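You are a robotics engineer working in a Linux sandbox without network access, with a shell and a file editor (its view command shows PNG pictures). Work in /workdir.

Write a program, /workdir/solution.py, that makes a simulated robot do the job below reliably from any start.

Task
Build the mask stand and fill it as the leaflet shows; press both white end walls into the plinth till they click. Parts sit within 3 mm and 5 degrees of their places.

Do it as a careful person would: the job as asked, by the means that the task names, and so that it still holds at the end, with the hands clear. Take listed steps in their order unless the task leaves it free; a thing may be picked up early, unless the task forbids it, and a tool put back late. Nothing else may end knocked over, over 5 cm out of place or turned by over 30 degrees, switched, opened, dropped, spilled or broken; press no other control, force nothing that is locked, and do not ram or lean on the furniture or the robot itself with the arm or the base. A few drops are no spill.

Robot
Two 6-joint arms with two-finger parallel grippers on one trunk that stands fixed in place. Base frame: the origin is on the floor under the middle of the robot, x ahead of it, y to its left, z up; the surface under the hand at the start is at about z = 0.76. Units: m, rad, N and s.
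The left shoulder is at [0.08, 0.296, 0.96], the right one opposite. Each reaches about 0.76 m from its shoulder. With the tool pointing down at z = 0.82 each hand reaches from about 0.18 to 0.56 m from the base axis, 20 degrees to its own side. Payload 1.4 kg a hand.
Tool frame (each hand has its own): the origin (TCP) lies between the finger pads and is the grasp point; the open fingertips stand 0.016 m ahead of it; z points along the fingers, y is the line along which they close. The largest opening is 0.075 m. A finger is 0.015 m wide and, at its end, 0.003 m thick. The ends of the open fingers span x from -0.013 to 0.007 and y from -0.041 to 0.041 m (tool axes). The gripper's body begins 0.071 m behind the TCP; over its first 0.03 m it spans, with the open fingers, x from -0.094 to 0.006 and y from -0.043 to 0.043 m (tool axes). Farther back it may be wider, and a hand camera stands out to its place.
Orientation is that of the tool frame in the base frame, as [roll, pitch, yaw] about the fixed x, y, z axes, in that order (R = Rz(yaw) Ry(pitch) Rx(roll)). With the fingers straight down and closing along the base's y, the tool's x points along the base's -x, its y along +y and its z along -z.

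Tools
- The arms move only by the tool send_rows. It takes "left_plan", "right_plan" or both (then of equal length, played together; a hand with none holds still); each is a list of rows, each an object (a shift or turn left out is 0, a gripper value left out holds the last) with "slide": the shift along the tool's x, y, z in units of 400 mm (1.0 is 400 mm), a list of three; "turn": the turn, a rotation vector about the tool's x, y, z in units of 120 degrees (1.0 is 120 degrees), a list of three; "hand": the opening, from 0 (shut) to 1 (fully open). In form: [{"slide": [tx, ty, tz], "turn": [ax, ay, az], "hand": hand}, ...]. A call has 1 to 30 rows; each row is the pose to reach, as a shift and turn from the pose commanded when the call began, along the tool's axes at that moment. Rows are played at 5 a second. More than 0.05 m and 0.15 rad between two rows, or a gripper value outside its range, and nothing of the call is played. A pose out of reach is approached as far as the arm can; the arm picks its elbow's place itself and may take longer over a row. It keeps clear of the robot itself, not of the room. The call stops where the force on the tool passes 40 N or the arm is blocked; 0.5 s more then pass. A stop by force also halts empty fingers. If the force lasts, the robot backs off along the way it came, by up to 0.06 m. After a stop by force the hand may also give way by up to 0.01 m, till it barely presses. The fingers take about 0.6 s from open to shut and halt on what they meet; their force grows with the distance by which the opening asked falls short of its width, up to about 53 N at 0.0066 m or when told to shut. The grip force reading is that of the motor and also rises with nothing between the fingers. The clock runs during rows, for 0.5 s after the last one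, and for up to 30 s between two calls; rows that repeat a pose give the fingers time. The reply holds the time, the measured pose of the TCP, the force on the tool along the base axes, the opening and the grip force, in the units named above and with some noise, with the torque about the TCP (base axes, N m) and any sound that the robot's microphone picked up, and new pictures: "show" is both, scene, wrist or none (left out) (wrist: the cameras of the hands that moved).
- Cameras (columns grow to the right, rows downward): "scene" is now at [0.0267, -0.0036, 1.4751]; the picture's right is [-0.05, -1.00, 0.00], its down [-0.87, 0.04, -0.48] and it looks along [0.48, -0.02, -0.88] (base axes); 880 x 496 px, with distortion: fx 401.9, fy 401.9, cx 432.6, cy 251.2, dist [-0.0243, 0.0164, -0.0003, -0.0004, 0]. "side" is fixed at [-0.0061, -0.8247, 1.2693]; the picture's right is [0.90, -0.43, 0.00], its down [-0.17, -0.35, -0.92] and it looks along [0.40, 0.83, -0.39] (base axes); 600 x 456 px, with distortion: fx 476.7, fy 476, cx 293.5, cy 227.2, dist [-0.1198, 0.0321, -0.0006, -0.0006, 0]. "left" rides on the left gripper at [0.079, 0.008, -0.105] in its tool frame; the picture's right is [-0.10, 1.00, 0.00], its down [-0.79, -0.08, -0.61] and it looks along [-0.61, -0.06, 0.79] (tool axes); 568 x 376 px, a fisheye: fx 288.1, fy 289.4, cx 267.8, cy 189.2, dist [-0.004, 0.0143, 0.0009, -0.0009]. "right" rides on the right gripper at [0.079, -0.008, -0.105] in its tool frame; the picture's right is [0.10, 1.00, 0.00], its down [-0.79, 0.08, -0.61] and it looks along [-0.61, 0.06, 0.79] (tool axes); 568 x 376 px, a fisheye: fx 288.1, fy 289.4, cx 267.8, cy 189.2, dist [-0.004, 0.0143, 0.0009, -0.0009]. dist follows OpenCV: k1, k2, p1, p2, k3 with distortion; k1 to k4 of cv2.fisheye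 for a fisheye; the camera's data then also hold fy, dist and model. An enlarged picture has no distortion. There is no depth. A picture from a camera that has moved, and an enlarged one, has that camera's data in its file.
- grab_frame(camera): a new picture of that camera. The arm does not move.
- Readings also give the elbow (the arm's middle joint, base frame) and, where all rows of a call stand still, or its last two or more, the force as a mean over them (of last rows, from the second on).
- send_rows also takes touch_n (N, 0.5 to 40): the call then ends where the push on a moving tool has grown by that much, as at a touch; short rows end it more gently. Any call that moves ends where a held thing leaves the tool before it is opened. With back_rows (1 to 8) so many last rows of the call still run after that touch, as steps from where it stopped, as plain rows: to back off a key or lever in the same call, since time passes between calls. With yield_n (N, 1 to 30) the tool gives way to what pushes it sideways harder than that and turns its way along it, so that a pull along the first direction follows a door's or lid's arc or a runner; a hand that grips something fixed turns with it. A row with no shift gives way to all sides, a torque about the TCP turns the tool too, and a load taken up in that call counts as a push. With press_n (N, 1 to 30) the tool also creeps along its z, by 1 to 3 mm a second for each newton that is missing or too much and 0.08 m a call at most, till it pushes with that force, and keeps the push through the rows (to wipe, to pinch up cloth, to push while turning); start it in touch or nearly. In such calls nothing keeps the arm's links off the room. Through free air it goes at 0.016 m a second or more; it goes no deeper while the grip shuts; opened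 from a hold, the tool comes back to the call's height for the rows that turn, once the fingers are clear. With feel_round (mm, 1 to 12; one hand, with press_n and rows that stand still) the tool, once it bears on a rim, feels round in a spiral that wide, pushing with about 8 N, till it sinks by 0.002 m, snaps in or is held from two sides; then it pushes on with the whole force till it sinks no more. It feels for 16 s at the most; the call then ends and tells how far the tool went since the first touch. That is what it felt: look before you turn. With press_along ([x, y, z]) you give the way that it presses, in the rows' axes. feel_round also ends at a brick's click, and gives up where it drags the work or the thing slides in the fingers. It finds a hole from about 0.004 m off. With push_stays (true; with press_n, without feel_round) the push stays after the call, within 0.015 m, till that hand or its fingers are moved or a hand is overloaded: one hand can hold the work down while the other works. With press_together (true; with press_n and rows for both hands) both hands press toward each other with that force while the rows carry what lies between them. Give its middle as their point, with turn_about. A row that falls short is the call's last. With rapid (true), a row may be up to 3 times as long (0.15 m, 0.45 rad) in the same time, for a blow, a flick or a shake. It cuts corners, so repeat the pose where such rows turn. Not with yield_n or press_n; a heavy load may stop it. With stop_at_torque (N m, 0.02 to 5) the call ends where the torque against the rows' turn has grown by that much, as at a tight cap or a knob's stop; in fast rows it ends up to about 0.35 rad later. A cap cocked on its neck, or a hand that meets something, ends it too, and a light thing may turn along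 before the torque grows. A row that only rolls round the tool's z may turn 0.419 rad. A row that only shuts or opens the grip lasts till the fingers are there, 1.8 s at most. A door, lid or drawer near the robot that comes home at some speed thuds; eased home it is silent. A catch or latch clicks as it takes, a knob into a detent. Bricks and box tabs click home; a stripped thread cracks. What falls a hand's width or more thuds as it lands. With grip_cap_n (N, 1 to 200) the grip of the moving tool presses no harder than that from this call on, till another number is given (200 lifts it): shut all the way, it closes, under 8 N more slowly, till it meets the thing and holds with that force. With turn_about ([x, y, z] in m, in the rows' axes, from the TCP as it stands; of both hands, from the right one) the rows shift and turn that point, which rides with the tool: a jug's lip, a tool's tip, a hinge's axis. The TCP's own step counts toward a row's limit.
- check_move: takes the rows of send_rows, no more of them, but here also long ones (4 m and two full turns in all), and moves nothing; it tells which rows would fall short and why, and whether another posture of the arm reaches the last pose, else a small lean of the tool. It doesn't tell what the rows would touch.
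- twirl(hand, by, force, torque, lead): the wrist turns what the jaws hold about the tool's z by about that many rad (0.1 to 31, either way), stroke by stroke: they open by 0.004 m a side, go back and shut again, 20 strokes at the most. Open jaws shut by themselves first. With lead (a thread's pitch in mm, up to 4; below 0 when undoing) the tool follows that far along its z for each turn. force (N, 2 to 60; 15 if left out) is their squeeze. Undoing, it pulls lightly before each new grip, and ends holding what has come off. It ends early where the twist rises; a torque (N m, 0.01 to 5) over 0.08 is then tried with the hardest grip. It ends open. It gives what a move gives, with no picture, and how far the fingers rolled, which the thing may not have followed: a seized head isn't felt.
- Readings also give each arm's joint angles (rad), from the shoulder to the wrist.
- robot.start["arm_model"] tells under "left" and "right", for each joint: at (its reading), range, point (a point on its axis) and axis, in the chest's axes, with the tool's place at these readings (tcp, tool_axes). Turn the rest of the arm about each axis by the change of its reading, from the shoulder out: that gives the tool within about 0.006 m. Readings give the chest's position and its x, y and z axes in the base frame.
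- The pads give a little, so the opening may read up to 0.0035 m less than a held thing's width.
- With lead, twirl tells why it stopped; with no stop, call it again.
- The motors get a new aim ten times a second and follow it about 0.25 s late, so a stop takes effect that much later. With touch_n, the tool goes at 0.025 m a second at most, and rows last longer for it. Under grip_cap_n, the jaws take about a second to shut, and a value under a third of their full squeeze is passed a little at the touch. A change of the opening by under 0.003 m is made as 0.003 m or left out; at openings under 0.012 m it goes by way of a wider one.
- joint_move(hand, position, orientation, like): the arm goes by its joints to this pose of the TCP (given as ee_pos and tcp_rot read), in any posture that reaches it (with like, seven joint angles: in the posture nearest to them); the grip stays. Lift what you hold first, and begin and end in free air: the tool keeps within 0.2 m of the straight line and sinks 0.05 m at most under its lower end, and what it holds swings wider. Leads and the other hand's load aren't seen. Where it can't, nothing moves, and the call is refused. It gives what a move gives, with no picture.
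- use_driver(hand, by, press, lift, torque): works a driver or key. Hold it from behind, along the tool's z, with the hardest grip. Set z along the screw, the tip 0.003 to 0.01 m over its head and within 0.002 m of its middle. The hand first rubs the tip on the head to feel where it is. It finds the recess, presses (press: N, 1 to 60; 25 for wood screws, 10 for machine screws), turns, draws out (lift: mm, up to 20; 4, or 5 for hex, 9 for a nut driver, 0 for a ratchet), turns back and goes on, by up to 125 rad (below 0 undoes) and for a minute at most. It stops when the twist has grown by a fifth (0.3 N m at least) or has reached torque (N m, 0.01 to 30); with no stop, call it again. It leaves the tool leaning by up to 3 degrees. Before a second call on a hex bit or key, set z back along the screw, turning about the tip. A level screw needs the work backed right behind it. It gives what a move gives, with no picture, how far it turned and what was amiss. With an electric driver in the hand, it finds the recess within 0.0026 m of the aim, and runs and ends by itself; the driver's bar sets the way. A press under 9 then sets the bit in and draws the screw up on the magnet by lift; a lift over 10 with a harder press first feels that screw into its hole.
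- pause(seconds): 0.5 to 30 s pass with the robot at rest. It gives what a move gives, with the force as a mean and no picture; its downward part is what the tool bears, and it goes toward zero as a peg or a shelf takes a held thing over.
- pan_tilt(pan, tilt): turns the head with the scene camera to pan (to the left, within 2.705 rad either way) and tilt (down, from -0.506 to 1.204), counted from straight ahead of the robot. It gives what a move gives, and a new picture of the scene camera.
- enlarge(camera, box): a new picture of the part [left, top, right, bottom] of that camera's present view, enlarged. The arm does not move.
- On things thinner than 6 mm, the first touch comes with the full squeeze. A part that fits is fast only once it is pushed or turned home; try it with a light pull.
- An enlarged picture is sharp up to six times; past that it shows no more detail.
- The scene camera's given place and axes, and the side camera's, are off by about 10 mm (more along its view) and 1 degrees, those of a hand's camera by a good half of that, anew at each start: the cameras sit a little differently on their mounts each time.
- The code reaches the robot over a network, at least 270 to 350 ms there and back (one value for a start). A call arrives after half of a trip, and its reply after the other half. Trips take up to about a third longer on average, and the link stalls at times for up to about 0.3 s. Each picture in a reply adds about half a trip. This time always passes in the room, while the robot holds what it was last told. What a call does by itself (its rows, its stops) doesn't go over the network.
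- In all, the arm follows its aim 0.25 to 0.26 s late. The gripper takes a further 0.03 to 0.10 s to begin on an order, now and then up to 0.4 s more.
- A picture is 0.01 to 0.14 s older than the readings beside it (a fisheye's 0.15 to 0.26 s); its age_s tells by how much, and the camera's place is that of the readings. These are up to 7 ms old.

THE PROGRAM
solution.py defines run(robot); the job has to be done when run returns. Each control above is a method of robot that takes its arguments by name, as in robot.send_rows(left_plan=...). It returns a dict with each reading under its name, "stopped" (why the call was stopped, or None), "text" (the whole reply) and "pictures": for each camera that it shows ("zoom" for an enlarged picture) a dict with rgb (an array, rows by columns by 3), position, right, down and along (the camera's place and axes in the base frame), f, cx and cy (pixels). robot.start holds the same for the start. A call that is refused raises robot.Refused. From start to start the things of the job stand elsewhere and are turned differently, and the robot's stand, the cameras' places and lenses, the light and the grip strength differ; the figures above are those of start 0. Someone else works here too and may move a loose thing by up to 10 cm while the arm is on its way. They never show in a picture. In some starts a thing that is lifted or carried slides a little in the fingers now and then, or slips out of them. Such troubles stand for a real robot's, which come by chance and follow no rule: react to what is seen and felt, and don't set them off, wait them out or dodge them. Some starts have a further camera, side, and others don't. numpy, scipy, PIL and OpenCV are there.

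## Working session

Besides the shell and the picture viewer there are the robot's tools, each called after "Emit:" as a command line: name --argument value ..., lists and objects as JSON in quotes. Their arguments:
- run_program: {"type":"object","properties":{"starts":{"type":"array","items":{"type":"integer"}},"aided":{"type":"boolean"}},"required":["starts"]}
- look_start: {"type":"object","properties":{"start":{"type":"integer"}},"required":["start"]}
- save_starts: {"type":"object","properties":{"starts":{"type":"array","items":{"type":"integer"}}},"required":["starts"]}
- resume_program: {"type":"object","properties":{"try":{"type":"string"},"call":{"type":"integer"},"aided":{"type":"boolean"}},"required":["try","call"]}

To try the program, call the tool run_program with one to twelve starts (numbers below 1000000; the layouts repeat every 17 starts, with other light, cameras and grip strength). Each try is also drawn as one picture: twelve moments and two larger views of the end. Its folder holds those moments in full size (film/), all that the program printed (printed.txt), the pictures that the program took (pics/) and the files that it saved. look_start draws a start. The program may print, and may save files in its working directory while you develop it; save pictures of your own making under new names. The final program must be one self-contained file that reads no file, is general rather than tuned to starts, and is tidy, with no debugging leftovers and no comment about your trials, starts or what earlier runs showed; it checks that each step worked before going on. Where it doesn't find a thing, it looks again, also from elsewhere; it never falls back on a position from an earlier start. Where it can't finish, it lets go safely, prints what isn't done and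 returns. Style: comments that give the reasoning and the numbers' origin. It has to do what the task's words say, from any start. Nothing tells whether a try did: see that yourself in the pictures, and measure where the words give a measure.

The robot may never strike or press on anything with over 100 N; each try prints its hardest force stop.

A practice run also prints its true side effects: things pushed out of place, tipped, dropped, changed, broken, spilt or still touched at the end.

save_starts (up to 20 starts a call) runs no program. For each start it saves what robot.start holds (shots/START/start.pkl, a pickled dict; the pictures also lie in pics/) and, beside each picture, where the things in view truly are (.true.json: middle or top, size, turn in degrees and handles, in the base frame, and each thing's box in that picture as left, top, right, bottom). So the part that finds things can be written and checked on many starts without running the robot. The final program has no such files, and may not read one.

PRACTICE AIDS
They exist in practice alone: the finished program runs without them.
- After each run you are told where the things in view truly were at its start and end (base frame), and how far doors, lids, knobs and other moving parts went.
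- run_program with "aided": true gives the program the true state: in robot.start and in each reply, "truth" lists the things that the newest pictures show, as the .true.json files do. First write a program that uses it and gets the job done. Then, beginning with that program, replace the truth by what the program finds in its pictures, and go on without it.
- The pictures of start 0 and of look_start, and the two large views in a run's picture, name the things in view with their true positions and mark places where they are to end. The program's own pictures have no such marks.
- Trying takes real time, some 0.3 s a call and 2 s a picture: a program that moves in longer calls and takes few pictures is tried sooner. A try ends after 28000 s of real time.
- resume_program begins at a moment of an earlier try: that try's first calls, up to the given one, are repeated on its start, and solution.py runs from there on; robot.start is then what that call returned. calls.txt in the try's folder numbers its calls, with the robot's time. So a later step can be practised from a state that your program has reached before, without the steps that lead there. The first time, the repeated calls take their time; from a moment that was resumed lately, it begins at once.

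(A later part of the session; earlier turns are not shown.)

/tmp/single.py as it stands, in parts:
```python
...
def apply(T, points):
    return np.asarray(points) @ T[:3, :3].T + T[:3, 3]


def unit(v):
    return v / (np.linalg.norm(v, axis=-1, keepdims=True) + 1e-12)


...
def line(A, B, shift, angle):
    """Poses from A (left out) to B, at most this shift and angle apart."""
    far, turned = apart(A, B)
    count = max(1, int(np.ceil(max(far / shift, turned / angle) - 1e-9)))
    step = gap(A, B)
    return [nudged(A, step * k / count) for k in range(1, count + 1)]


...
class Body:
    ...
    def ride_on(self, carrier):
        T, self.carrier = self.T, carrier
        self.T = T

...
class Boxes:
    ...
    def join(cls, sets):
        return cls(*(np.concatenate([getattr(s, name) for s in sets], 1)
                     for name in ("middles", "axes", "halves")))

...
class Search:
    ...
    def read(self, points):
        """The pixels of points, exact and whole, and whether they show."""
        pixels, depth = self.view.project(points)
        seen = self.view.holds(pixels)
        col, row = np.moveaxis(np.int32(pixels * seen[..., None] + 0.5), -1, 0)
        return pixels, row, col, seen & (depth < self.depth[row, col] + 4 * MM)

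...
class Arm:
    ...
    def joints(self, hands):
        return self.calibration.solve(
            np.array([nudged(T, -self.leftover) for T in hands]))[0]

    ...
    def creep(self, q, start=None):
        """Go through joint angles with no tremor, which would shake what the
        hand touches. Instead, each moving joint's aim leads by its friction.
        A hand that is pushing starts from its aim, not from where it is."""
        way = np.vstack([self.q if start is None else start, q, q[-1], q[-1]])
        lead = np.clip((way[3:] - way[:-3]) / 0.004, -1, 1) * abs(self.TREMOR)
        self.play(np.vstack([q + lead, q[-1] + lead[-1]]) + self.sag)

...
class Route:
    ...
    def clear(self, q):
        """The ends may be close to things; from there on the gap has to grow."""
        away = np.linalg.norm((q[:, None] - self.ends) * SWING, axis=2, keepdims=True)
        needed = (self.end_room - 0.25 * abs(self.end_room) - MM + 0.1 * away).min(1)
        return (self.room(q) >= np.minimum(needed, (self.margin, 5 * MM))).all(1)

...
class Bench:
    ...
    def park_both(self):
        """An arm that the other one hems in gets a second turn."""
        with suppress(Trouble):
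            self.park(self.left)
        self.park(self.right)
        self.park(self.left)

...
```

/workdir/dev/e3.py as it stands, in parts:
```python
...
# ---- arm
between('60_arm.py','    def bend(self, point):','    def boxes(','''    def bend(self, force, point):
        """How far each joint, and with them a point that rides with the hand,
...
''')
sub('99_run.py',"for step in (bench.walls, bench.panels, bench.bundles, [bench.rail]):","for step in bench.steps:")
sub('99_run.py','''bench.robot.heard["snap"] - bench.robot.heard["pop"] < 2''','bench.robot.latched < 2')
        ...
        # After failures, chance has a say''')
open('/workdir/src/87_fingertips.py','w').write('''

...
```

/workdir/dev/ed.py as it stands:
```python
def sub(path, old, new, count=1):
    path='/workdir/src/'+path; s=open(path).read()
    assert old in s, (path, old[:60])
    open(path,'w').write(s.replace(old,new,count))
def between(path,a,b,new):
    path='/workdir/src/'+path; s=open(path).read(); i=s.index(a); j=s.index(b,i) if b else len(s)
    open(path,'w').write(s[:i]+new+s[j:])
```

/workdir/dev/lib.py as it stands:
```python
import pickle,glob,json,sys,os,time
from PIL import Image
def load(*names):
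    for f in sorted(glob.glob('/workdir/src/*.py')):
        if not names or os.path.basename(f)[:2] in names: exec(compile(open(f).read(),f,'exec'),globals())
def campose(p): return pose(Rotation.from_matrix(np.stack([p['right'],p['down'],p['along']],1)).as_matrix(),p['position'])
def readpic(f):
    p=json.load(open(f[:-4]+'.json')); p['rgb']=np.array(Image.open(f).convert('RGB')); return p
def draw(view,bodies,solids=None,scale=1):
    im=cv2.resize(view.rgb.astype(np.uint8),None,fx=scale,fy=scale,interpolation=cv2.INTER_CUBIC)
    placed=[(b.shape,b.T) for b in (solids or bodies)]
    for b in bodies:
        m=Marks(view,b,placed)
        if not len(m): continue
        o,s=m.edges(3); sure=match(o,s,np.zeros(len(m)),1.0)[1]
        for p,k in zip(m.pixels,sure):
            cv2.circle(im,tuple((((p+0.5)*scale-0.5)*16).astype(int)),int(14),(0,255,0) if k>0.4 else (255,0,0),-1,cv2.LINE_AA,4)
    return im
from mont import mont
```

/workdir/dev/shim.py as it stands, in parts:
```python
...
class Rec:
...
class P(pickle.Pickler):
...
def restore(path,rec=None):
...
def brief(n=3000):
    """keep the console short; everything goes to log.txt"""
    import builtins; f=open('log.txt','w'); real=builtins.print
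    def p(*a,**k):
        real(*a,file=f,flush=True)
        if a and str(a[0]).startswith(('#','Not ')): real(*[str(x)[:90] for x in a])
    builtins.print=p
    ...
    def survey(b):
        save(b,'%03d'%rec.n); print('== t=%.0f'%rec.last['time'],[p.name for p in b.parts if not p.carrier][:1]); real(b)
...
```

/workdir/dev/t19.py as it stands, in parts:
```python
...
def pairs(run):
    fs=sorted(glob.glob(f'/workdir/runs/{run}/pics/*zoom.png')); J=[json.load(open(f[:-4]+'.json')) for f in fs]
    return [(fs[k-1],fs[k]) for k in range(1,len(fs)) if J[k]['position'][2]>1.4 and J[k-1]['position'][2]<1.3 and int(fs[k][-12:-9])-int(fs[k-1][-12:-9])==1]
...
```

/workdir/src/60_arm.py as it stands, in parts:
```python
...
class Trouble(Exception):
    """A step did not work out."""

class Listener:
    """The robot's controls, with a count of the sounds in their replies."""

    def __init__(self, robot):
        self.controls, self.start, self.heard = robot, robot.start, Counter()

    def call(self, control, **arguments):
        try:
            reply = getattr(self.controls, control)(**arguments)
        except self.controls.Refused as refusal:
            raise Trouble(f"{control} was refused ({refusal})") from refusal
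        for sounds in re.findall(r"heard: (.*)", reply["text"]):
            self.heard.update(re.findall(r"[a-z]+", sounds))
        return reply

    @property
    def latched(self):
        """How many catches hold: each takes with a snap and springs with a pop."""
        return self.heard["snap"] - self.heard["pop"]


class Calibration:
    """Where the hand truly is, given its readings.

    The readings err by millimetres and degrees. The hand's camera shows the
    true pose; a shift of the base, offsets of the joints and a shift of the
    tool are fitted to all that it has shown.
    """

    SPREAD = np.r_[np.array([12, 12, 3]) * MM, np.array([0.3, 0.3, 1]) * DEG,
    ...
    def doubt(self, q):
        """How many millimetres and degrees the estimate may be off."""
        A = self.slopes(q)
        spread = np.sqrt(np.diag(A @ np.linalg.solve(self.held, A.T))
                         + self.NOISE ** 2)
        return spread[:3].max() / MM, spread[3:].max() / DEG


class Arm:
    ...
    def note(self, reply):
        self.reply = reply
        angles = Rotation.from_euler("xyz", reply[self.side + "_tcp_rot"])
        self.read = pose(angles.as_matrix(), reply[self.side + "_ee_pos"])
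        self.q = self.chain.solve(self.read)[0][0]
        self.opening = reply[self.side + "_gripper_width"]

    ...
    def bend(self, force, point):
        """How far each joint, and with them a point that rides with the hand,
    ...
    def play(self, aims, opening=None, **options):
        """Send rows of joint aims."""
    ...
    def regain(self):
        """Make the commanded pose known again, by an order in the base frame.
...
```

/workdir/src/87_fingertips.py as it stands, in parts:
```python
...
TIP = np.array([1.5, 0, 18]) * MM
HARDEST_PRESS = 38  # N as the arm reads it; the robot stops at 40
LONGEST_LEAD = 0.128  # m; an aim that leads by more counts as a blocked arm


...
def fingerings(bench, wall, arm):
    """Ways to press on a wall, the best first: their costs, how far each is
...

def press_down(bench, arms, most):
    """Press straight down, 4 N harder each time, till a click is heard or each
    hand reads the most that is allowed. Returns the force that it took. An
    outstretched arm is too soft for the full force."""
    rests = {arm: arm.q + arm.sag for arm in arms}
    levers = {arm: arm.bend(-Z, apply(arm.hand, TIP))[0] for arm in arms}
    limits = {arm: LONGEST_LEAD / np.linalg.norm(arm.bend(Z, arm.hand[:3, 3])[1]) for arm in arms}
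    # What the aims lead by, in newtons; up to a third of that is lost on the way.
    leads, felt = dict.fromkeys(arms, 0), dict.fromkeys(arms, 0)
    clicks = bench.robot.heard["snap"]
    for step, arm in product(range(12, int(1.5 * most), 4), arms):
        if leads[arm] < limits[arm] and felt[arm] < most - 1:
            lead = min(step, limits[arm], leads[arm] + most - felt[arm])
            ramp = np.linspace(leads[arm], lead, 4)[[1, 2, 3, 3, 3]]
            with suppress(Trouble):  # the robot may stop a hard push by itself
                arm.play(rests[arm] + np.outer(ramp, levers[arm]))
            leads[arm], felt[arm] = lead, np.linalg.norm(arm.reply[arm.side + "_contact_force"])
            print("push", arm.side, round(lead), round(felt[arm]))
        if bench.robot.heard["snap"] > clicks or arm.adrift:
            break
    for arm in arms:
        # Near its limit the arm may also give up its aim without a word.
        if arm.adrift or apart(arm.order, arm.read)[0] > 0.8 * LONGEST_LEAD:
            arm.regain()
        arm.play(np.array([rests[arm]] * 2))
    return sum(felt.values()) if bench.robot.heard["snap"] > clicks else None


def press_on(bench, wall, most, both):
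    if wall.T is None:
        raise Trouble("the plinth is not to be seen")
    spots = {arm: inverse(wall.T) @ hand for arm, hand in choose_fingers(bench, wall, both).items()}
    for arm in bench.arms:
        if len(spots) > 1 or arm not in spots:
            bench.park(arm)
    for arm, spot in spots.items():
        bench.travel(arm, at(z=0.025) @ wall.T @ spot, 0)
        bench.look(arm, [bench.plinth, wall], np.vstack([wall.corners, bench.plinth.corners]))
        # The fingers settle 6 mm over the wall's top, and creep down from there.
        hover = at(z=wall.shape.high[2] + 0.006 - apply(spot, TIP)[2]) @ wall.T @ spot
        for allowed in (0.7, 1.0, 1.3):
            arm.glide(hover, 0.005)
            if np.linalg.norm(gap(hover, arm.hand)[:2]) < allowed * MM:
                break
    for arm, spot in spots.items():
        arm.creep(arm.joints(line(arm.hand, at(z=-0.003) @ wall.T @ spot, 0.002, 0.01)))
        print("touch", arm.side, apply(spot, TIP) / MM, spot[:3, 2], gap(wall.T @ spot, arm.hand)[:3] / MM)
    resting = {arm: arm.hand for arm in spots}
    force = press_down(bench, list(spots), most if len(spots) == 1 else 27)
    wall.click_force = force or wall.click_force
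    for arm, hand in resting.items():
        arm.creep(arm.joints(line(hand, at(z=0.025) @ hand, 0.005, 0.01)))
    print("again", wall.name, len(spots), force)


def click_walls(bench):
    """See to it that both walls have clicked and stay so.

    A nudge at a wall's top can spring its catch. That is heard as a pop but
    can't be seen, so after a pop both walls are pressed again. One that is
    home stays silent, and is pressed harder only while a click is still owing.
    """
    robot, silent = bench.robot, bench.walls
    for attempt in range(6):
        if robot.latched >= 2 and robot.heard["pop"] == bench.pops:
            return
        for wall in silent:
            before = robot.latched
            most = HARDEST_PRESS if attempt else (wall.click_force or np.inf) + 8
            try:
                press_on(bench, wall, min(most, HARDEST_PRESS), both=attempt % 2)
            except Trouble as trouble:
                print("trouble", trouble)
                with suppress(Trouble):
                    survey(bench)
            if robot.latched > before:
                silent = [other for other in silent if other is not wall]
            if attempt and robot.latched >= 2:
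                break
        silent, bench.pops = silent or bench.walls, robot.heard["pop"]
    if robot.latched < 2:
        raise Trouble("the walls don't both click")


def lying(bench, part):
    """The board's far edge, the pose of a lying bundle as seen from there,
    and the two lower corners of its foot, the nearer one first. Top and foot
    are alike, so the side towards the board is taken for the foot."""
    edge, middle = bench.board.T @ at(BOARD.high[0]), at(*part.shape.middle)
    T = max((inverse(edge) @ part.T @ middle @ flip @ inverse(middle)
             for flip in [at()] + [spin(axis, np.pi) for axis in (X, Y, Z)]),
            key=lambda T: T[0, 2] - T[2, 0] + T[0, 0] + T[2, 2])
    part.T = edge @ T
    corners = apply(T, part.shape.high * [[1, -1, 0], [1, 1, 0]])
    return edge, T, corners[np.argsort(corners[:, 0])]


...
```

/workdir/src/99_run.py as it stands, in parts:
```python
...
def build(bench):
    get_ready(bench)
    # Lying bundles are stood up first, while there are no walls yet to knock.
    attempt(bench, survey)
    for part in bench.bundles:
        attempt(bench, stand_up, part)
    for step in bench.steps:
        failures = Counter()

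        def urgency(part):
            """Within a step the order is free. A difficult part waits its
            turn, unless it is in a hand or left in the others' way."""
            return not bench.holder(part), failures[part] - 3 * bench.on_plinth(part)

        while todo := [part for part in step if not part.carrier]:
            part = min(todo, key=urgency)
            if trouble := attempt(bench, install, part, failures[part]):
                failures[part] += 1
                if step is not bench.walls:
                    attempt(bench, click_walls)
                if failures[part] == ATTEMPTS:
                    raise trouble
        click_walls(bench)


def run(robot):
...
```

```bash
cd /workdir/src; cat 70_bench.py 85_survey.py
```

```text
# --------------------------------------------------------------- the bench

class Part(Body):
    """A thing on the table. A part of the stand has a place in the plinth's
    frame, and may go in either way round. It clears the stand at `entry`
    above that place, and meets its close fit at `mouth` (millimetres)."""

    click_force = None  # what it took to click a wall home
    origin = None       # where it was taken from
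    drop = 0.0          # how far above its place it is to be let go

    def __init__(self, name, shape, place=None, entry=0, either_way=False, mouth=None):
        super().__init__(name, shape)
        self.place, self.either_way = place, either_way
        self.entry, self.mouth = entry * MM, (mouth or entry) * MM

    @property
    def corners(self):
        ends = np.array(np.meshgrid(*self.shape.bounds.T)).reshape(3, -1).T
        return apply(self.T, ends)


def upright(T, z):
    """The pose stood up straight at a height, facing the same way."""
    return at(*T[:2, 3], z) @ spin(Z, heading(T[:3, 1]) - 90 * DEG)


class Bench:
    """What is known of the things on the table, and the means to look."""

    HAND_BOX = [120, 0, 420, 200]  # the fingers and all that lies ahead of them
    WIDE_BOX = [70, 0, 470, 265]

    def __init__(self, robot):
        self.robot = Listener(robot)
        self.arms = self.left, self.right = [Arm(self.robot, side)
                                             for side in ("left", "right")]
        self.rng = np.random.default_rng(0)
        self.lens = robot.start["pictures"]["scene"]
        self.head = Body("scene camera", T=camera_pose(self.lens))
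        self.board, self.blocks = Part("board", BOARD), Part("blocks", BLOCKS)
        self.leaflet = Part("leaflet", LEAFLET)
        self.leaflet.landmark = False  # its model is rough, and it may get nudged
        self.plinth = Part("plinth", PLINTH)
        self.blocks.carrier, self.blocks.local = self.board, at()
        top = PLINTH_TOP * MM
        self.walls = [Part(f"{side} wall", WALL,
                           at(0, y * MM, SLOT_FLOOR * MM) @ spin(Z, 90 * DEG), 14, True)
                      for side, y in (("left", SLOT_Y), ("right", -SLOT_Y))]
        # The middle grooves begin at the floor of the rail's notch.
        self.panels = [Part(f"{colour} panel", PANELS[colour], at(x * MM, 0, top), 116,
                            mouth=116 if x else 106)
                       for colour, x in (("blue", GROOVE_X), ("orange", 0),
                                         ("green", -GROOVE_X))]
        self.bundles = [Part(f"{colour} bundle", BUNDLES[colour], at(x * MM, 0, top),
                             entry, True)
                        for colour, x, entry in (("yellow", -GROOVE_X / 2, 62),
                                                 ("blue", GROOVE_X / 2, 116))]
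        self.rail = Part("header rail", RAIL, at(z=117 * MM), 21, True, 11)
        self.steps = self.walls, self.panels, self.bundles, [self.rail]
        self.parts = sum(self.steps, [])
        self.pops = 0  # how many had been heard when the walls were last pressed

    @property
    def things(self):
        every = [self.board, self.blocks, self.plinth, self.leaflet] + self.parts
        return [thing for thing in every if thing.T is not None]

    def other(self, arm):
        return self.left if arm is self.right else self.right

    def holder(self, part):
        return next((arm for arm in self.arms if arm.load is part), None)

    def on_plinth(self, part):
        """Whether a part's middle is known to be over the plinth."""
        if self.plinth.T is None or part.T is None:
            return False
        middle = apply(inverse(self.plinth.T) @ part.T, part.shape.middle)
        return bool((abs(middle[:2]) < PLINTH.high[:2]).all())

    def obstacles(self, arm, but=(), parked=False):
        """All that an arm has to keep clear of; the other arm as well, unless
        that is going to be parked."""
        sets = [Boxes.riding(thing.T, thing.shape.hull) for thing in self.things
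                if thing is not arm.load and thing not in but]
        sets.append(Boxes.riding(at(), FIXTURES))
        # Whatever is piled up beside the board is taken to be 160 mm high on
        # its left and 40 mm on its right.
        if self.board.T is not None:
            sets.append(Boxes.riding(self.board.T, corners_of(
                [(-250, 500, 430, 900, -10, 150), (100, 500, -900, -370, -10, 20)])))
        other = self.other(arm)
        if not parked:
            sets.append(other.boxes(other.hand, other.opening))
        return Boxes.join(sets)

    def travel(self, arm, goal, opening=None):
        """Take the hand to a pose by a clear way."""
        # In free air, the hand rests within 20 mm and 3 degrees of its orders.
        if arm.adrift or (np.array(apart(arm.order, arm.read)) > (0.035, 6 * DEG)).any():
            arm.regain()
        arm.leftover = np.zeros(6)
        route = Route(arm, self.other(arm), goal, self.obstacles(arm),
                      max(arm.opening, opening or 0))
        arm.follow(route.rows(0.03 if arm.load else 0.045), opening=opening)

    def park(self, arm):
        """Put the arm out of the way and out of the scene camera's view."""
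        side = 1 if arm is self.left else -1
        height, tilt = (1.1, 35) if arm.load else (1.03, 15)
        home = (at(0.27, side * 0.47, height) @ spin(Z, side * 35 * DEG)
                @ spin(Y, -tilt * DEG) @ DOWN)
        if apart(arm.hand, home)[0] > 0.05:
            self.travel(arm, home)

    def park_both(self):
        """An arm that the other one hems in gets a second turn."""
        with suppress(Trouble):
            self.park(self.left)
        self.park(self.right)
        self.park(self.left)

    def hand_view(self, arm, box=HAND_BOX):
        reply = self.robot.call("enlarge", camera=arm.side, box=box)
        arm.camera.T = arm.hand @ arm.mount
        view = View(reply["pictures"]["zoom"], arm.camera)
        other = self.other(arm)
        view.blockers = Boxes.join([
            Boxes.riding(arm.hand, np.vstack([finger_boxes(arm.opening), HAND_BODY])),
            other.boxes(other.hand, other.opening)])
        return view

    def head_view(self, points=None, margin=12):
        """The scene camera's picture, enlarged to fit some points if given."""
        lens = self.lens
        size = np.array(lens["rgb"].shape[1::-1])
        middle = half = size / 2
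        if points is not None:
            local = apply(inverse(self.head.T), points)
            rays = local[:, :2] / local[:, 2:]
            rays *= 1 + lens["dist"][0] * np.sum(rays ** 2, 1, keepdims=True)
            pixels = lens["f"] * rays + [lens["cx"], lens["cy"]]
            span = np.ptp(pixels, axis=0) + 2 * margin
            half = size * np.clip(max(span / size), 1 / 6, 1) / 2
            middle = np.clip((pixels.max(0) + pixels.min(0)) / 2, half, size - half)
        box = np.r_[middle - half, middle + half].round().astype(int).tolist()
        reply = self.robot.call("enlarge", camera="scene", box=box)
        view = View(reply["pictures"]["zoom"], self.head)
        view.blockers = Boxes.join([a.boxes(a.hand, a.opening) for a in self.arms])
        return view

    def board_view(self):
        """The board with a rim round it, a wide one on the far side."""
        return self.head_view(apply(self.board.T, [
            (x, y, z) for x, z in ((-0.19, 0), (0.3, 0.1)) for y in (-0.38, 0.38)]))

    def stand_view(self, part):
        return self.head_view(np.vstack([part.corners, self.plinth.corners]))

    def aim_head(self, view, doubt):
        """Fit the scene camera, which may be off by 10 mm and a degree, and
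        with it all known things; these stay on the level they rest on."""
        free = [t for t in self.things if not t.carrier]
        for doubt, tries in ((doubt, 200), (0.2, 30)):
            priors = [self.prior(thing, 7 * doubt) for thing in free]
            fit = Fit([view], self.things, self.things, free + [self.head],
                      priors + [Prior(self.head, self.head.T, 10 * doubt, doubt)], tries)
        return fit

    def calibrate_mount(self, arm, view):
        """Find where the camera sits on the hand, from the open fingers. It
        may be 15 mm off its given place, and 25 mm along its view. The best
        find so far is kept; a true one matches over 80 % of the outline."""
        view.camera, view.blockers = Body("camera"), None
        camera, fingers = view.camera, Body("fingers", FINGERS, np.eye(4))
        for offset in product((-9, 0, 9), (-9, 0, 9), range(-21, 22, 7)):
            camera.T = arm.given_mount @ at(*np.array(offset) * MM)
            Fit([view], [fingers], [], [camera], [Prior(camera, camera.T, 3, 0.6)], 30)
            share = Fit([view], [fingers], [], [camera],
                        [Prior(camera, arm.given_mount, (6, 6, 10), 0.6)], 0).support()[1]
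            if share > arm.mount_match:
                arm.mount_match, arm.mount = share, camera.T
        return arm.mount_match > 0.8

    def locate_hand(self, arm, view):
        """Fit the hand's camera to the things whose poses are known."""
        known = [thing for thing in self.things if thing is not arm.load]
        guess, best = arm.camera.T, (-1, 0, None)
        mm, deg = arm.calibration.doubt(arm.q)
        for attempt, widen in enumerate((1.3, 3, 2, 2)):
            arm.camera.T = guess if attempt < 2 else best[2]
            Fit([view], known, self.things, [arm.camera],
                [Prior(arm.camera, arm.camera.T, widen * mm, widen * deg)],
                200 if attempt or deg > 1 else 40)
            fit = Fit([view], known, self.things, [arm.camera],
                      [Prior(arm.camera, arm.camera.T, 2, 0.5)], 16)
            count, share = fit.support()
            if share > best[0] + 0.03 * attempt:
                best = share, count, arm.camera.T
            # True fits find three quarters of their edges or more.
            if best[0] > 0.72 or count < 80:
                break
        share, count, arm.camera.T = best
        return share > 0.4 and count > 80

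    def prior(self, thing, loose=1):
        """Where a thing should be now, given where it was last seen."""
        T, slide = thing.T, 2 * loose
        if thing.carrier is self.plinth:
            return Prior(thing, thing.local, 1, 0.7, anchor=self.plinth)
        if thing in (self.plinth, self.board):
            return Prior(thing, upright(T, BOARD_Z), (slide, slide, 0.1), (0.03, 0.03, 1))
        for floor in (BOARD_Z, TABLE_Z, BOARD_Z + PLINTH_TOP * MM):
            if T[2, 2] > 0.997 and abs(T[2, 3] - floor) < 4 * MM:
                return Prior(thing, upright(T, floor), (slide, slide, 0.3), (0.2, 0.8, 1))
        corners = thing.corners
        lowest = corners[corners[:, 2] < corners[:, 2].min() + 3 * MM]
        low = lowest.mean(0)
        for floor in (BOARD_Z, TABLE_Z):
            if abs(low[2] - floor) < 4 * MM:
                # A thing that is propped up may be so at any angle.
                return Prior(thing, at(z=floor - low[2]) @ T, (slide, slide, 0.5),
                             1.5 if len(lowest) > 2 else 5, about=inverse(T) @ at(*low))
        return Prior(thing, T, slide, 1.5)

    def load_prior(self, arm, loose, slide):
        """The pads fix a held part's plane; within that plane it can slide."""
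        across = abs(arm.grip[:3, 1]) > 0.7
        return Prior(arm.load, inverse(arm.camera.T) @ arm.load.T,
                     np.where(across, 0.7 * loose, slide),
                     np.where(across, slide, 0.5 * loose), arm.camera, at(*arm.grip[:3, 3]))

    def follow_load(self, arm, views, loose):
        """Look for the held part ever further from where it was in the
        fingers. A farther find has to match clearly better."""
        held = arm.camera.T @ inverse(arm.grip @ arm.mount)
        best = -1, held
        for slide in (2, 5, 10, 10):
            arm.load.T = held if slide < 10 else best[1]
            share = Fit(views, [arm.load], self.things, [arm.load],
                        [self.load_prior(arm, loose, slide)], 15 * slide).support()[1]
            if share > best[0] + 0.05:
                best = share, arm.load.T
        arm.load.T = best[1]

    def look(self, arm, focus=(), overhead=None, loose=1):
        """Look with the hand's camera, and with the scene camera at the
        points given; update the hand, its load and the things in focus."""
        views = [self.hand_view(arm)]
        if not self.locate_hand(arm, views[0]):
            arm.camera.T = arm.hand @ arm.mount
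        free = [arm.camera] + list(focus)
        priors = [Prior(arm.camera, arm.camera.T, 2, 0.5)]
        priors += [self.prior(thing) for thing in focus]
        if overhead is not None:
            views.append(self.head_view(overhead))
            free.append(self.head)
            priors.append(Prior(self.head, self.head.T, 0.5, 0.05))
        if arm.load:
            self.follow_load(arm, views, loose)
            free.append(arm.load)
            priors.append(self.load_prior(arm, 1, 2))
        fit = Fit(views, self.things, self.things, free, priors)
        arm.saw_hand_at(arm.camera.T @ inverse(arm.mount), fit.support()[1] > 0.5)
        if arm.load:
            arm.grip = inverse(arm.load.T) @ arm.hand
        return fit


# ---------------------------------------------------------------- surveying

def identify(bench, thing, view):
    """Search one view for a thing. Its pose is set, or left None."""
    thing.T = None
    board, is_part = bench.board, thing in bench.parts
    rolls = [0, 90 * DEG] if is_part else [LEAFLET_LEAN * (thing is bench.leaflet)]
    near = ((bench.plinth, 0.06) if thing is board
            else None if board.T is None else (board, 0.2 if is_part else 0.3))
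    search = Search(view, thing, bench.things, board)
    bodies = [view.camera, bench.plinth, thing]
    before = best = [body.T for body in bodies]
    highest = 0
    for guess in search.candidates(rolls, near, bench.rng):
        set_poses(bodies, before[:2] + [guess])
        if thing is board:
            fit = bench.aim_head(view, 1)
        else:
            riders = [t for t in bench.things if thing in (t, t.carrier)]
            fit = Fit([view], riders, bench.things, [thing], [bench.prior(thing)])
        (count, share), (odds, hue) = fit.support(), search.judge(thing.T)
        print("cand", thing.name, count, "%.2f %.0f %.2f" % (share, odds, hue), thing.T[:3, 3] / MM)
        # Real finds reach at least a third more than these limits.
        if (count > 45 and share > (0.6 if is_part else 0.45) and hue > 0.3
                and odds > 28 and odds * share * hue > highest):
            highest, best = odds * share * hue, [body.T for body in bodies]
    set_poses(bodies, best)
    return highest > 0


def look_at(bench, arm, target):
    """Hold the open hand well above all parts, its camera on a point."""
    bearing = heading(target - arm.chain.shoulder)
    hands = np.array([at(*target) @ spin(Z, bearing + yaw * DEG) @ spin(Y, -tilt * DEG)
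                      @ DOWN @ at(0.045, 0, -0.23)
                      for yaw in (0, -25, 25) for tilt in (20, 30, 10, 40, 0)])
    bench.park(bench.other(arm))
    costs = awkwardness(arm, hands, arm.WIDEST, bench.obstacles(arm), 15 * MM)
    if costs.min() == np.inf:
        raise Trouble(f"the {arm.side} hand can't look there")
    bench.travel(arm, hands[np.argmin(costs + 0.02 * np.arange(len(hands)))], arm.WIDEST)


def find_board(bench):
    """Find the plinth, the board under it and the leaflet behind them; turn
    the head if they are not in view."""
    for aim in (None, (0, 1.0), (0.4, 0.9), (-0.4, 0.9), (0, 0.7)):
        if aim:
            reply = bench.robot.call("pan_tilt", pan=aim[0], tilt=aim[1])
            bench.lens = reply["pictures"]["scene"]
            bench.head.T = camera_pose(bench.lens)
        view = bench.head_view()
        if identify(bench, bench.plinth, view) and identify(bench, bench.board, view):
            identify(bench, bench.leaflet, view)
            return
    raise Trouble("the plinth and its board are not to be seen")


def get_ready(bench):
    """Find everything, and learn how cameras and arms sit in the room."""
    bench.park_both()
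    find_board(bench)
    view = bench.board_view()
    bench.aim_head(view, 0.3)
    for part in bench.panels + bench.walls + bench.bundles + [bench.rail]:
        identify(bench, part, view)
    bench.aim_head(view, 0.2)
    for arm, side in zip(bench.arms, (1, -1)):
        for y in (0.06, 0.14, 0):
            with suppress(Trouble):
                look_at(bench, arm, apply(bench.plinth.T, [0, side * y, 0]))
                if bench.calibrate_mount(arm, bench.hand_view(arm)):
                    break
        bench.look(arm, [bench.plinth])


def drop_stale(bench, view):
    """Follow the loose things that have shifted, and forget those that are
    gone. What is mostly hidden tells nothing."""
    for thing in [bench.plinth] + bench.parts:
        if thing.T is None or thing.carrier or bench.holder(thing):
            continue
        seen = [t for t in bench.things if thing in (t, t.carrier)]
        for prior in (Prior(thing, thing.T, 0.01, 0.01), bench.prior(thing, 2)):
            fit = Fit([view], seen, bench.things, [thing], [prior])
            count, share = fit.support()
            if share > 0.6 or count < 30 or shows(fit, thing, 0.6):
                break
        else:
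            print("stale", thing.name, count, share)
            thing.T = None


def survey(bench):
    """Bring all poses up to date. What the scene camera can't find is looked
    for with the hands' cameras, along both sides of the board."""
    bench.park_both()
    view = bench.board_view()
    drop_stale(bench, view)

    def search(view):
        for thing in [bench.plinth] + bench.parts:
            if thing.local is None:
                identify(bench, thing, view)
        return all(thing.local is not None for thing in [bench.plinth] + bench.parts)

    if search(view):
        return
    for x, y in ((0, -0.3), (0.17, -0.1), (0.17, 0.1), (0.05, 0.28), (-0.1, 0.05), (-0.15, -0.2)):
        arm = bench.left if y > 0 else bench.right
        if arm.load:
            continue
        with suppress(Trouble):
            look_at(bench, arm, apply(bench.board.T, [x, y, 0]))
            bench.look(arm)
            if search(bench.hand_view(arm, bench.WIDE_BOX)):
                return
```

```bash
cd /workdir/src; cat 80_grips.py
```

```text
# ------------------------------------------------------------------- grips

REACH_MARGIN = 0.09  # rad; the sag and the tremor need about half of it
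# A finger seen from the side, in millimetres along the tool's x and z.
FINGER_SIDE = np.vstack([np.linspace(a, b, 20) for a, b in pairwise(
    [(7, 0, -12), (7, 0, 16), (-4, 0, 16), (-13, 0, 7), (-20, 0, -12)])]) * MM

# Ways to hold a part: the hand's poses in the part's frame and what each of
# them costs, the part's width between the fingers, and the most play that
# these can have on either side.
Grips = namedtuple("Grips", "holds costs width play")


def face_grips(shape, edges, depths, pitch, slants):
    """Grips on a part's two faces over some of its edges (0 is the top, 180
    the foot), so many millimetres deep and apart. The hand may slant within
    the part's plane."""
    holds, costs = [], []
    for edge in edges:
        frame = at(*shape.middle) @ spin(X, edge * DEG)
        _, long, high = abs(frame[:3, :3]) @ shape.size / 2 / MM
        end = (round(long) - 15) // pitch * pitch
        for y, depth, slant, side in product(range(-end, end + 1, pitch), depths,
                                             slants, (-90, 90)):
            if depth < 2 * high - 20:
                holds.append(frame @ at(0, y * MM, (high - depth) * MM)
                             @ spin(X, slant * DEG) @ spin(Z, side * DEG) @ DOWN)
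                costs.append((slant / 45) ** 2 + (y / 60) ** 2 + ((depth - 18) / 25) ** 2)
    holds, costs = np.array(holds), np.array(costs)
    hand = Boxes.riding(holds, np.vstack([HAND_BODY, HAND_CAMERA]))
    clear = hand.clearance(Boxes.riding(at(), shape.bounds), 0.01) > 5 * MM
    return Grips(holds[clear], costs[clear], shape.size[0], 0.012)


def flat_grips(part):
    """Pinches on the edges of a part that lies flat, with the fingertips 1 mm
    above its underside: across its height, or with one finger in a notch."""
    shape, thick = part.shape, part.shape.size[0]
    down = -np.sign(part.T[2, 0]) * X
    # Each pinch: its spots (y, z in mm), its axis, width and play, and the way
    # along z to the floor of its notch, which the finger stops 2 mm short of.
    pinches = [([(y, shape.middle[2] / MM) for y in range(-75, 76, 15)],
                Z, shape.size[2], 0.008, 0)]
    if shape is RAIL:
        pinches.append(([(-111.8, 9), (111.8, 9)], Y, 12.4 * MM, 5 * MM, 1))
    if shape is WALL:
        pinches.append(([(-31.3, 122), (31.3, 122)], Y, 49.4 * MM, 4 * MM, -1))
    for spots, axis, width, play, inward in pinches:
        holds, costs = [], []
        for (y, z), side, slant in product(spots, (-1, 1), range(-60, 61, 10)):
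            R = np.c_[np.cross(side * axis, down), side * axis, down] @ turn(Y * slant * DEG)
            finger = FINGER_SIDE @ R.T
            depths = finger @ down
            touching = finger[depths > depths.max() - thick]
            aside = (inward * (touching[:, 2] * inward).max() * Z if inward
                     else touching[:, 1].mean() * Y)
            holds.append(pose(R, np.array([0, y, z]) * MM - aside
                              + down * (thick / 2 - MM - depths.max())))
            # A thin part swings in the fingers unless it is held near its middle.
            costs.append((slant / 45) ** 2 + abs(y) * MM / (5 * thick))
        if width < Arm.WIDEST:
            yield Grips(np.array(holds), np.array(costs), width,
                        min(play, (Arm.WIDEST - width) / 2))


def awkwardness(arm, hands, opening, obstacles, least_gap=1.5 * MM, margin=REACH_MARGIN):
    """A cost for each pose of the hand, which grows as it nears the arm's
    limits or an obstacle, and is infinite where it comes too near."""
    spare = arm.spare(hands)
    cost = np.full(len(hands), np.inf)
    can = np.flatnonzero(spare > margin)
    for some in np.array_split(can, len(can) // 200 + 1):
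        if len(some):
            room = arm.boxes(hands[some], opening).clearance(obstacles, 0.02) / MM
            tight = np.where(room > 1, 4 / np.maximum(room, 1), 5 - room)
            cost[some] = np.where(room * MM > least_gap, 0.07 / spare[some] + tight, np.inf)
    return cost


def roomiest_opening(hand, width, obstacles, play=0.012):
    """The opening at which the fingers keep farthest both from the part
    between them and from all round it. (Under 12 mm they open wider first.)"""
    plays = np.minimum(np.array([4, 6, 8, 10, 12]) * MM, play)
    openings = np.clip(width + 2 * plays, 0.014, Arm.WIDEST)
    rooms = [Boxes.riding(hand, finger_boxes(opening)).clearance(obstacles)[0]
             for opening in openings]
    return openings[np.argmax(np.minimum(plays, rooms))]


def way_out(arm, hand, opening, obstacles, far):
    """A pose from which the fingers can come in straight, and to which they
    can leave: back along the tool, straight up, or something in between. At
    the end of the arm's reach, a shorter way has to do."""
    for share in (1, 0.7, 0.45):
        ends = [shifted(hand, share * far * unit(up * Z - (1 - up) * hand[:3, 2]))
                for up in (0, 0.35, 0.7, 1)]
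        costs = [awkwardness(arm, np.array(line(hand, end, 0.01, 1)), opening,
                             obstacles, -1, 0.04).sum() for end in ends]
        if min(costs) < np.inf:
            break
    return ends[np.argmin(costs)]


def leaning(holds, degrees):
    """The same grips with the hand leaning across the part's plane."""
    closings = spin(Y, degrees * DEG) @ holds
    closings[..., :3, 3] = holds[..., :3, 3]
    return closings


def tipped(part, degrees):
    """The pose of a standing part once it is tipped onto an edge of its foot."""
    return part.T @ turned_about(np.sign(degrees) * part.shape.high[0] * X, Y, degrees * DEG)


class Plan:
    """What it costs either hand to take a part, to pass it on and to place
    it. Where one hand takes it well and the other places it well, or where
    it has to be taken by its edges, it goes from hand to hand."""

    HANDOVER = 2.0  # about what a grip at a slant of 60 degrees costs

    def __init__(self, bench, part, failures=0):
        self.bench, self.part, self.failures = bench, part, failures
        self.obstacles = {arm: bench.obstacles(arm, [part], parked=True) for arm in bench.arms}
        # Where the hand doesn't fit between the walls, a panel may be let go a
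        # little early: it is deep in its grooves by then, and slides home.
        self.places = list(product([part.place] + [part.place @ HALF_TURN] * part.either_way,
                                   (0, 0.015, 0.03) if part in bench.panels else (0,)))
        self.fine = face_grips(part.shape, [0], (-1, 4, 12, 22, 35), 15, range(-70, 71, 10))
        self.coarse = face_grips(part.shape, [0], (12, 22, 35), 30, range(-60, 61, 20))
        self.between = face_grips(part.shape, (0, 90, 180, 270), [22], 30, range(-40, 41, 20))

    def summed(self, arm, stops, **limits):
        """Half the awkwardness of each grip over some stops of the hand."""
        costs = np.zeros(len(stops[0][0]))
        for hands, opening in stops:
            can = np.isfinite(costs)
            if can.any():
                costs[can] += awkwardness(arm, hands[can], opening,
                                          self.obstacles[arm], **limits) / 2
        return costs

    def placing(self, arm, holds, **limits):
        """The cost of each grip for each way that the part may be placed."""
        part = self.part
        return np.array([drop / 0.025 + self.summed(arm, [
            (at(z=z) @ self.bench.plinth.T @ place @ holds, part.shape.size[0] + 0.006)
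            for z in (drop, part.entry / 2, part.entry + 0.02)], **limits)
            for place, drop in self.places])

    def taking(self, arm, grips, lean=0, lift=0.0):
        hands = at(z=lift) @ self.part.T @ leaning(grips.holds, lean)
        # Inside the stand the fingers have little room to open.
        play = min(grips.play, 0.004 if self.bench.on_plinth(self.part) else 0.008)
        lifted = at(z=lift + 0.025) @ tipped(self.part, lean) @ grips.holds
        costs = self.summed(arm, [(hands, grips.width + 2 * play), (lifted, grips.width)],
                            least_gap=-MM if lift else 1.5 * MM)
        if lean:
            # The more the hand leans, the deeper the far finger has to get hold.
            room = self.part.shape.high[1:] - abs(grips.holds[:, 1:3, 3])
            costs[(room < np.array([25, 0.85 * abs(lean)]) * MM).any(1)] = np.inf
        # After failures, chance has a say, so that the same grip isn't tried for ever.
        return costs + (lean / 15) ** 2 + self.bench.rng.random(len(hands)) * self.failures / 2

    @cached_property
    def finishing(self):
        return {arm: self.fine.costs + self.placing(arm, self.fine.holds).min(0)
                for arm in self.bench.arms}

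    def passing(self, hold, width, options):
        """The cost of going on by each of the other hand's options (grips and
        their costs), next to a hand that holds the part so."""
        holds, costs = options
        there = Boxes.riding(hold, hand_boxes(width + 0.016))
        room = np.minimum(*(Boxes.riding(holds @ at(z=-back), hand_boxes(
            self.fine.width + 0.024)).clearance(there) for back in (0, 0.05)))
        return self.HANDOVER + costs + np.where(room > 0.015, 0.01 / room.clip(0.015), np.inf)

    @cached_property
    def options(self):
        """For each arm, grips in which it may be handed the part, and the cost
        from there on: first those to hand it back from, then those to place it."""
        last, options = {}, {}
        for arm, costs in self.finishing.items():
            best = np.argsort(costs)[:120]
            last[arm] = self.fine.holds[best], costs[best]
        for arm, (holds, costs) in last.items():
            back = [self.passing(hold, self.fine.width, last[self.bench.other(arm)]).min()
                    for hold in self.between.holds] + self.between.costs / 2
            options[arm] = np.vstack([self.between.holds, holds]), np.r_[back, costs]
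        return options

    def first_grip(self):
        """The arm that is to take the part, the set of grips, the one to use
        and the lean of the hand as it comes. A bundle is free to rock, so a
        hand that has to lean to reach it can tip it into line."""
        part, bench = self.part, self.bench
        stands = part.T[2, 2] > 0.7
        leans = (0, -12, 12, -24, 24, -36, 36) if part in bench.bundles else (0,)
        least, choice = np.inf, None
        for arm, lean in product(bench.arms if stands else [], leans[:3]):
            costs = self.finishing[arm] + self.taking(arm, self.fine, lean)
            if costs.min() < least:
                least, choice = costs.min(), (arm, self.fine, self.fine.holds[costs.argmin()], lean)
        for grips, arm, lean in product([self.coarse] if stands else flat_grips(part),
                                        bench.arms if least > self.HANDOVER + 1 else [], leans):
            # The floor has to be touched, so clearance is judged a bit above.
            costs = self.taking(arm, grips, lean, 0 if stands else 0.006)
            costs += grips.costs * (0.2 if stands else 0.5)
            for k in np.argsort(costs):
                if costs[k] + self.HANDOVER + 1 >= least:
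                    break
                cost = costs[k] + self.passing(grips.holds[k], grips.width,
                                               self.options[bench.other(arm)]).min()
                if cost < least:
                    least, choice = cost, (arm, grips, grips.holds[k], lean)
        print("plan", part.name, "%.1f" % least)
        if not choice:
            raise Trouble(f"no hand can take the {part.name} to its place")
        return choice

    def meeting(self, giver):
        """The other hand's grip, and a pose of the part in the free space over
        the board at which both arms have reach to spare and keep apart; or None."""
        bench, part, taker = self.bench, self.part, self.bench.other(giver)
        holds = self.options[taker][0]
        costs = self.passing(giver.grip, giver.width, self.options[taker])
        poses = np.tile(np.eye(4), (30000, 1, 1))
        poses[:, :3, :3] = Rotation.random(len(poses), random_state=bench.rng).as_matrix()
        poses[:, :3, 3] = bench.rng.uniform((0.3, -0.15, 0.98), (0.5, 0.15, 1.1), (len(poses), 3))
        poses = poses @ at(*-part.shape.middle)
        for k in np.argsort(costs)[:min(12, np.isfinite(costs).sum())]:
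            hands = [(arm, poses @ grip @ at(z=-back)) for back in (0, 0.065)
                     for arm, grip in ((giver, giver.grip), (taker, holds[k]))]
            spare = np.min([arm.spare(T) for arm, T in hands], 0)
            # Hands that point down keep the board in their cameras' view.
            ease = np.where(spare > 0.2, 0.3 / spare.clip(0.2), np.inf) + sum(
                T[:, 2, 2] for _, T in hands[:2])
            for n in np.argsort(ease)[:min(400, np.isfinite(ease).sum())]:
                boxes = [arm.boxes(T[n], 0.05) for arm, T in hands]
                boxes.append(Boxes.riding(poses[n], part.shape.bounds))
                if (Boxes.join(boxes).clearance(self.obstacles[giver])[0] > 0.03
                        and taker.gap_to([T[n] for _, T in hands[1::2]],
                                         giver, hands[0][1][n], 0.05) > 0.012):
                    return holds[k], poses[n]
        return None
```

```bash
cd /workdir/dev; cat ed.py; grep -n "heard\|latched\|\.pops" ../src/*.py | grep -v "87_fing\|60_arm"; python3 - <<'E'
from ed import *
between('60_arm.py','class Listener:','class Calibration:','''class Listener:
    """The robot's controls, with an ear for the walls' catches: each takes
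    with a snap and springs with a pop."""

    def __init__(self, robot):
        self.controls, self.start = robot, robot.start
        self.sounds = []  # those since the list was last cleared
        self.latched = 0  # how many catches hold

    def call(self, control, **arguments):
        try:
            reply = getattr(self.controls, control)(**arguments)
        except self.controls.Refused as refusal:
            raise Trouble(f"{control} was refused ({refusal})") from refusal
        for sound in re.findall("snap|pop", " ".join(re.findall("heard: (.*)", reply["text"]))):
            self.sounds.append(sound)
            self.latched = np.clip(self.latched + (1 if sound == "snap" else -1), 0, 2)
        return reply


''')
sub('70_bench.py','''        self.pops = 0  # how many had been heard when the walls were last pressed
''','')
sub('87_fingertips.py','''HARDEST_PRESS = 38  # N as the arm reads it; the robot stops at 40
LONGEST_LEAD = 0.128  # m; an aim that leads by more counts as a blocked arm
''','''HARDEST_PRESS = 37  # N as the arm reads it; the robot stops at 40
LONGEST_LEAD = 0.09  # m; an aim that leads by 0.1 m may count as a blocked arm
''')
between('87_fingertips.py','def press_down(','def press_on(','''def press_down(bench, arms, most):
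    """Press straight down, 4 N harder each time, till a click is heard or each
    hand reads the most that is allowed. Returns the force that was reached."""
    rests = {arm: arm.q + arm.sag for arm in arms}
    bends = {arm: arm.bend(-Z, apply(arm.hand, TIP)) for arm in arms}
    # What the aims lead by, in newtons; up to a third of that is lost on the way.
    leads, felt = dict.fromkeys(arms, 0), dict.fromkeys(arms, 0)
    heard = len(bench.robot.sounds)
    for step, arm in product(range(12, int(1.5 * most), 4), arms):
        if "snap" in bench.robot.sounds[heard:] or felt[arm] > most - 1.5:
            continue
        turns, give = bends[arm]
        lead, pressing = min(step, leads[arm] + most - felt[arm]), {}
        if lead * np.linalg.norm(give) > LONGEST_LEAD:
            # An outstretched arm is so soft that the robot has to be told of
            # the press. It then moves the aim too, and adds 2 N for friction.
            force = (felt[arm] + lead - leads[arm] - 2) * -unit(give)[2]
            pressing = {"press_n": float(np.clip(force, 1, 30)),
                        "press_along": (unit(give) @ arm.order[:3, :3]).tolist()}
            arm.adrift = True
        ramp = np.linspace(leads[arm], lead, 4)[[1, 2, 3, 3, 3]]
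        try:
            arm.play(rests[arm] + np.outer(ramp, turns), **pressing)
        except Trouble:  # a stop takes the lead off both arms
            for arm in arms:
                arm.note(bench.robot.call("pause", seconds=0.5))
                arm.order, leads[arm] = arm.read, 0
                arm.regain()
            break
        leads[arm], felt[arm] = lead, np.linalg.norm(arm.reply[arm.side + "_contact_force"])
        print("push", arm.side, round(lead), round(felt[arm]), bool(pressing))
    for arm in arms:
        arm.play(rests[arm] + np.outer(np.linspace(leads[arm], 0, 5)[1:], bends[arm][0]))
    return sum(felt.values())


''')
sub('87_fingertips.py','''def press_on(bench, wall, most, both):
    if wall.T''','''def press_on(bench, wall, most, both):
    """Press on a wall with shut fingers. Returns the force that was reached."""
    if wall.T''')
sub('87_fingertips.py','''    force = press_down(bench, list(spots), most if len(spots) == 1 else 27)
    wall.click_force = force or wall.click_force
''','''    force = press_down(bench, list(spots), most if len(spots) == 1 else 27)
''')
sub('87_fingertips.py','''    print("again", wall.name, len(spots), force)
''','''    print("again", wall.name, len(spots), force)
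    return force
''')
between('87_fingertips.py','def click_walls(','def lying(','''def click_walls(bench):
    """See to it that both walls have clicked and stay so.

    A nudge at a wall's top can spring its catch. That is heard but can't be
    seen, so after a pop both walls are in doubt. A wall is cleared by a click;
    or, as a click may go unheard, by staying silent under a much harder press
    than it took before.
    """
    robot, doubtful = bench.robot, bench.walls
    if robot.latched == 2 and "pop" not in robot.sounds:
        return
    for attempt in range(6):
        for wall in doubtful:
            robot.sounds.clear()
            ample, force = min(wall.click_force + 8, HARDEST_PRESS - 3), 0
            try:
                force = press_on(bench, wall, HARDEST_PRESS if attempt else ample + 2,
                                 both=attempt in (2, 4))
            except Trouble as trouble:
                print("trouble", trouble)
                with suppress(Trouble):
                    survey(bench)
            if "pop" in robot.sounds:
                doubtful = bench.walls
            if "snap" in robot.sounds:
                wall.click_force = force
            if robot.sounds[-1:] == ["snap"] or (attempt and not robot.sounds and force > ample
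                                                 and wall.click_force < np.inf):
                doubtful = [other for other in doubtful if other is not wall]
            if attempt and robot.latched == 2:
                break
        if robot.latched == 2 or not doubtful:
            robot.latched = 2
            robot.sounds.clear()
            return
    raise Trouble("the walls don't both click")


''')
sub('70_bench.py','click_force = None  # what it took to click a wall home\n    origin = None       #','click_force = np.inf  # what it took to click a wall home\n    origin = None         #')
sub('70_bench.py','drop = 0.0          #','drop = 0.0            #')
sub('99_run.py','''        click_walls(bench)

''','''        # A catch that is sprung later on gets more tries after each step.
        trouble = attempt(bench, click_walls)
        if trouble and any(wall.click_force == np.inf for wall in bench.walls):
            raise trouble

''')
s=open('shim.py').read()
if 'hasattr(b.robot' not in s:
    s=s.replace("    rec.n=n\n","    rec.n=n\n    if not hasattr(b.robot,'sounds'):\n        h=b.robot.heard; b.robot.sounds=['pop']*(h['pop']>b.pops); b.robot.latched=h['snap']-h['pop']\n        for w in b.walls: w.click_force=w.click_force or np.inf\n")
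open('shim.py','w').write(s)
E
```

```text
def sub(path, old, new, count=1):
    path='/workdir/src/'+path; s=open(path).read()
    assert old in s, (path, old[:60])
    open(path,'w').write(s.replace(old,new,count))
def between(path,a,b,new):
    path='/workdir/src/'+path; s=open(path).read(); i=s.index(a); j=s.index(b,i) if b else len(s)
    open(path,'w').write(s[:i]+new+s[j:])
../src/70_bench.py:64:        self.pops = 0  # how many had been heard when the walls were last pressed
../src/90_steps.py:240:        if not end and bench.robot.latched < 2:
../src/99_run.py:75:    if bench.robot.latched < 2:
../src/99_run.py:76:        print("Not done: not both walls were heard to click and stay so.")
```

```bash
cd /workdir/runs; python3 - <<'E'
import glob,re,collections
c=collections.Counter(); pairs=[]
for d in sorted(glob.glob('0[3-4]*')):
    try: log=open(d+'/log.txt').read(); calls={int(l.split()[0]):l.split() for l in open(d+'/calls.txt') if l[0].isdigit()}
    except Exception: continue
    ev=[(int(n),s) for n,s in re.findall(r'\[(\d+)\] heard: (.*)',log)]
    if not d.startswith(('041','045','036','037','038')): continue
    for n,s in ev:
        if n in calls: c[calls[n][-1],s]+=1
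    for (n,s),(m,t) in zip(ev,ev[1:]):
        if m-n<=3 and m in calls: pairs.append('%s %d %s(%s,%.1f) %d %s(%s,%.1f)'%(d[-3:],n,s,calls[n][-1][:4],float(calls[n][1])-float(calls[n-1][1]),m,t,calls[m][-1][:4],float(calls[m][1])-float(calls[n][1])))
print(c); print('\n'.join(pairs))
E
```

```text
Counter({('send_rows', 'snap'): 95, ('send_rows', 'pop'): 55, ('joint_move', 'pop'): 3, ('send_rows', 'thud'): 1, ('send_rows', 'pop, pop'): 1})
t72 149 pop(send,1.9) 152 snap(send,6.1)
t72 281 pop(join,1.1) 283 snap(send,3.3)
t76 501 pop(send,3.6) 503 pop(send,6.8)
t79 106 snap(send,1.9) 107 pop(join,1.2)
t79 107 pop(join,1.2) 108 snap(send,1.3)
t79 152 pop(send,1.7) 155 snap(send,5.9)
t80 242 pop(send,1.9) 243 snap(send,1.9)
t80 243 snap(send,1.9) 246 pop(send,6.1)
t83 179 pop(send,2.5) 180 snap(send,1.4)
t83 226 pop(send,2.4) 227 snap(send,1.6)
t84 445 pop(send,3.3) 447 pop(send,6.7)
108 279 pop(send,1.5) 280 snap(send,2.1)
109 265 pop(send,1.4) 266 snap(send,2.1)
112 100 snap(send,2.0) 101 pop(send,1.7)
112 101 pop(send,1.7) 102 snap(send,2.1)
113 282 pop(join,1.1) 283 snap(send,1.3)
115 162 pop(send,2.5) 163 snap(send,1.7)
115 292 pop(send,1.6) 293 snap(send,2.2)
116 226 pop(send,2.0) 229 snap(send,5.6)
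116 262 pop(send,1.3) 263 snap(send,2.0)
117 142 snap(send,1.9) 144 pop(send,2.5)
117 144 pop(send,1.3) 145 snap(send,2.1)
134 599 pop(send,5.2) 600 pop(send,3.4)
```

```bash
cd /workdir/dev; python3 - <<'E'
from ed import *
between('87_fingertips.py','def click_walls(','def lying(','''def click_walls(bench, anyway=False):
    """See to it that both walls have clicked and stay so.

    A nudge at a wall's top can spring its catch. That is heard but can't be
    seen, so after a pop both walls are in doubt. A wall is cleared by a click;
    or, as a click may go unheard, by staying silent under a much harder press
    than it took at first.
    """
    robot, doubtful = bench.robot, bench.walls
    if robot.latched == 2 and not anyway:
        return
    for attempt in range(6):
        for wall in doubtful:
            robot.sounds.clear()
            ample, force = min(wall.click_force + 8, HARDEST_PRESS - 3), 0
            try:
                force = press_on(bench, wall, HARDEST_PRESS if attempt else ample + 2,
                                 both=attempt in (2, 4))
            except Trouble as trouble:
                print("trouble", trouble)
                with suppress(Trouble):
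                    survey(bench)
            if "snap" in robot.sounds and wall.click_force == np.inf:
                wall.click_force = force or HARDEST_PRESS
            if "pop" in robot.sounds:
                doubtful = bench.walls
            firm = attempt and force > ample and wall.click_force < np.inf
            if robot.sounds[-1] == "snap" if robot.sounds else firm:
                doubtful = [other for other in doubtful if other is not wall]
            if robot.latched == 2 and (attempt or not anyway):
                return
        if robot.latched == 2 or not doubtful:
            robot.latched = 2
            return
    raise Trouble("the walls don't both click")


''')
sub('99_run.py','''        # A catch that is sprung later on gets more tries after each step.
        trouble = attempt(bench, click_walls)
''','''        # A catch that is sprung later on gets more tries after each step. In
        # case a pop went unheard, both walls get one more press at the end.
        trouble = attempt(bench, click_walls, step is bench.steps[-1])
''')
E
cat > press2.py <<'E'
import sys; sys.path.insert(0,'/workdir/dev')
import shim; from shim import *
def run(robot):
    brief(); rec=Rec(robot); b=restore('/workdir/runs/045_start117/cp_081.pkl',rec)
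    for a in b.arms: a.load=None; a.note(robot.start); a.regain()
    w=b.walls[1]; w.ride_on(b.plinth); w.local=w.place
    a=b.left; a.creep(a.joints(line(a.hand,at(z=.03)@a.hand,.005,.01)))
    survey(b)
    print('# both'); print('#',press_on(b,b.walls[0],37,True),b.robot.sounds)
    b.left.load=None
    real=lib.choose_fingers
    def far(bench,wall,both):
        arm=b.right if wall is b.walls[0] else b.left
        return {arm:fingerings(bench,wall,arm)[0][2]}
    lib.choose_fingers=far
    for w in b.walls[::-1]+b.walls: print('#',w.name,press_on(b,w,37,False),b.robot.sounds)
    lib.choose_fingers=real
    click_walls(b,True); print('#',b.robot.sounds,b.robot.latched)
    b.park_both()
E
cp press2.py ../solution.py
```

```text
(no output)
```

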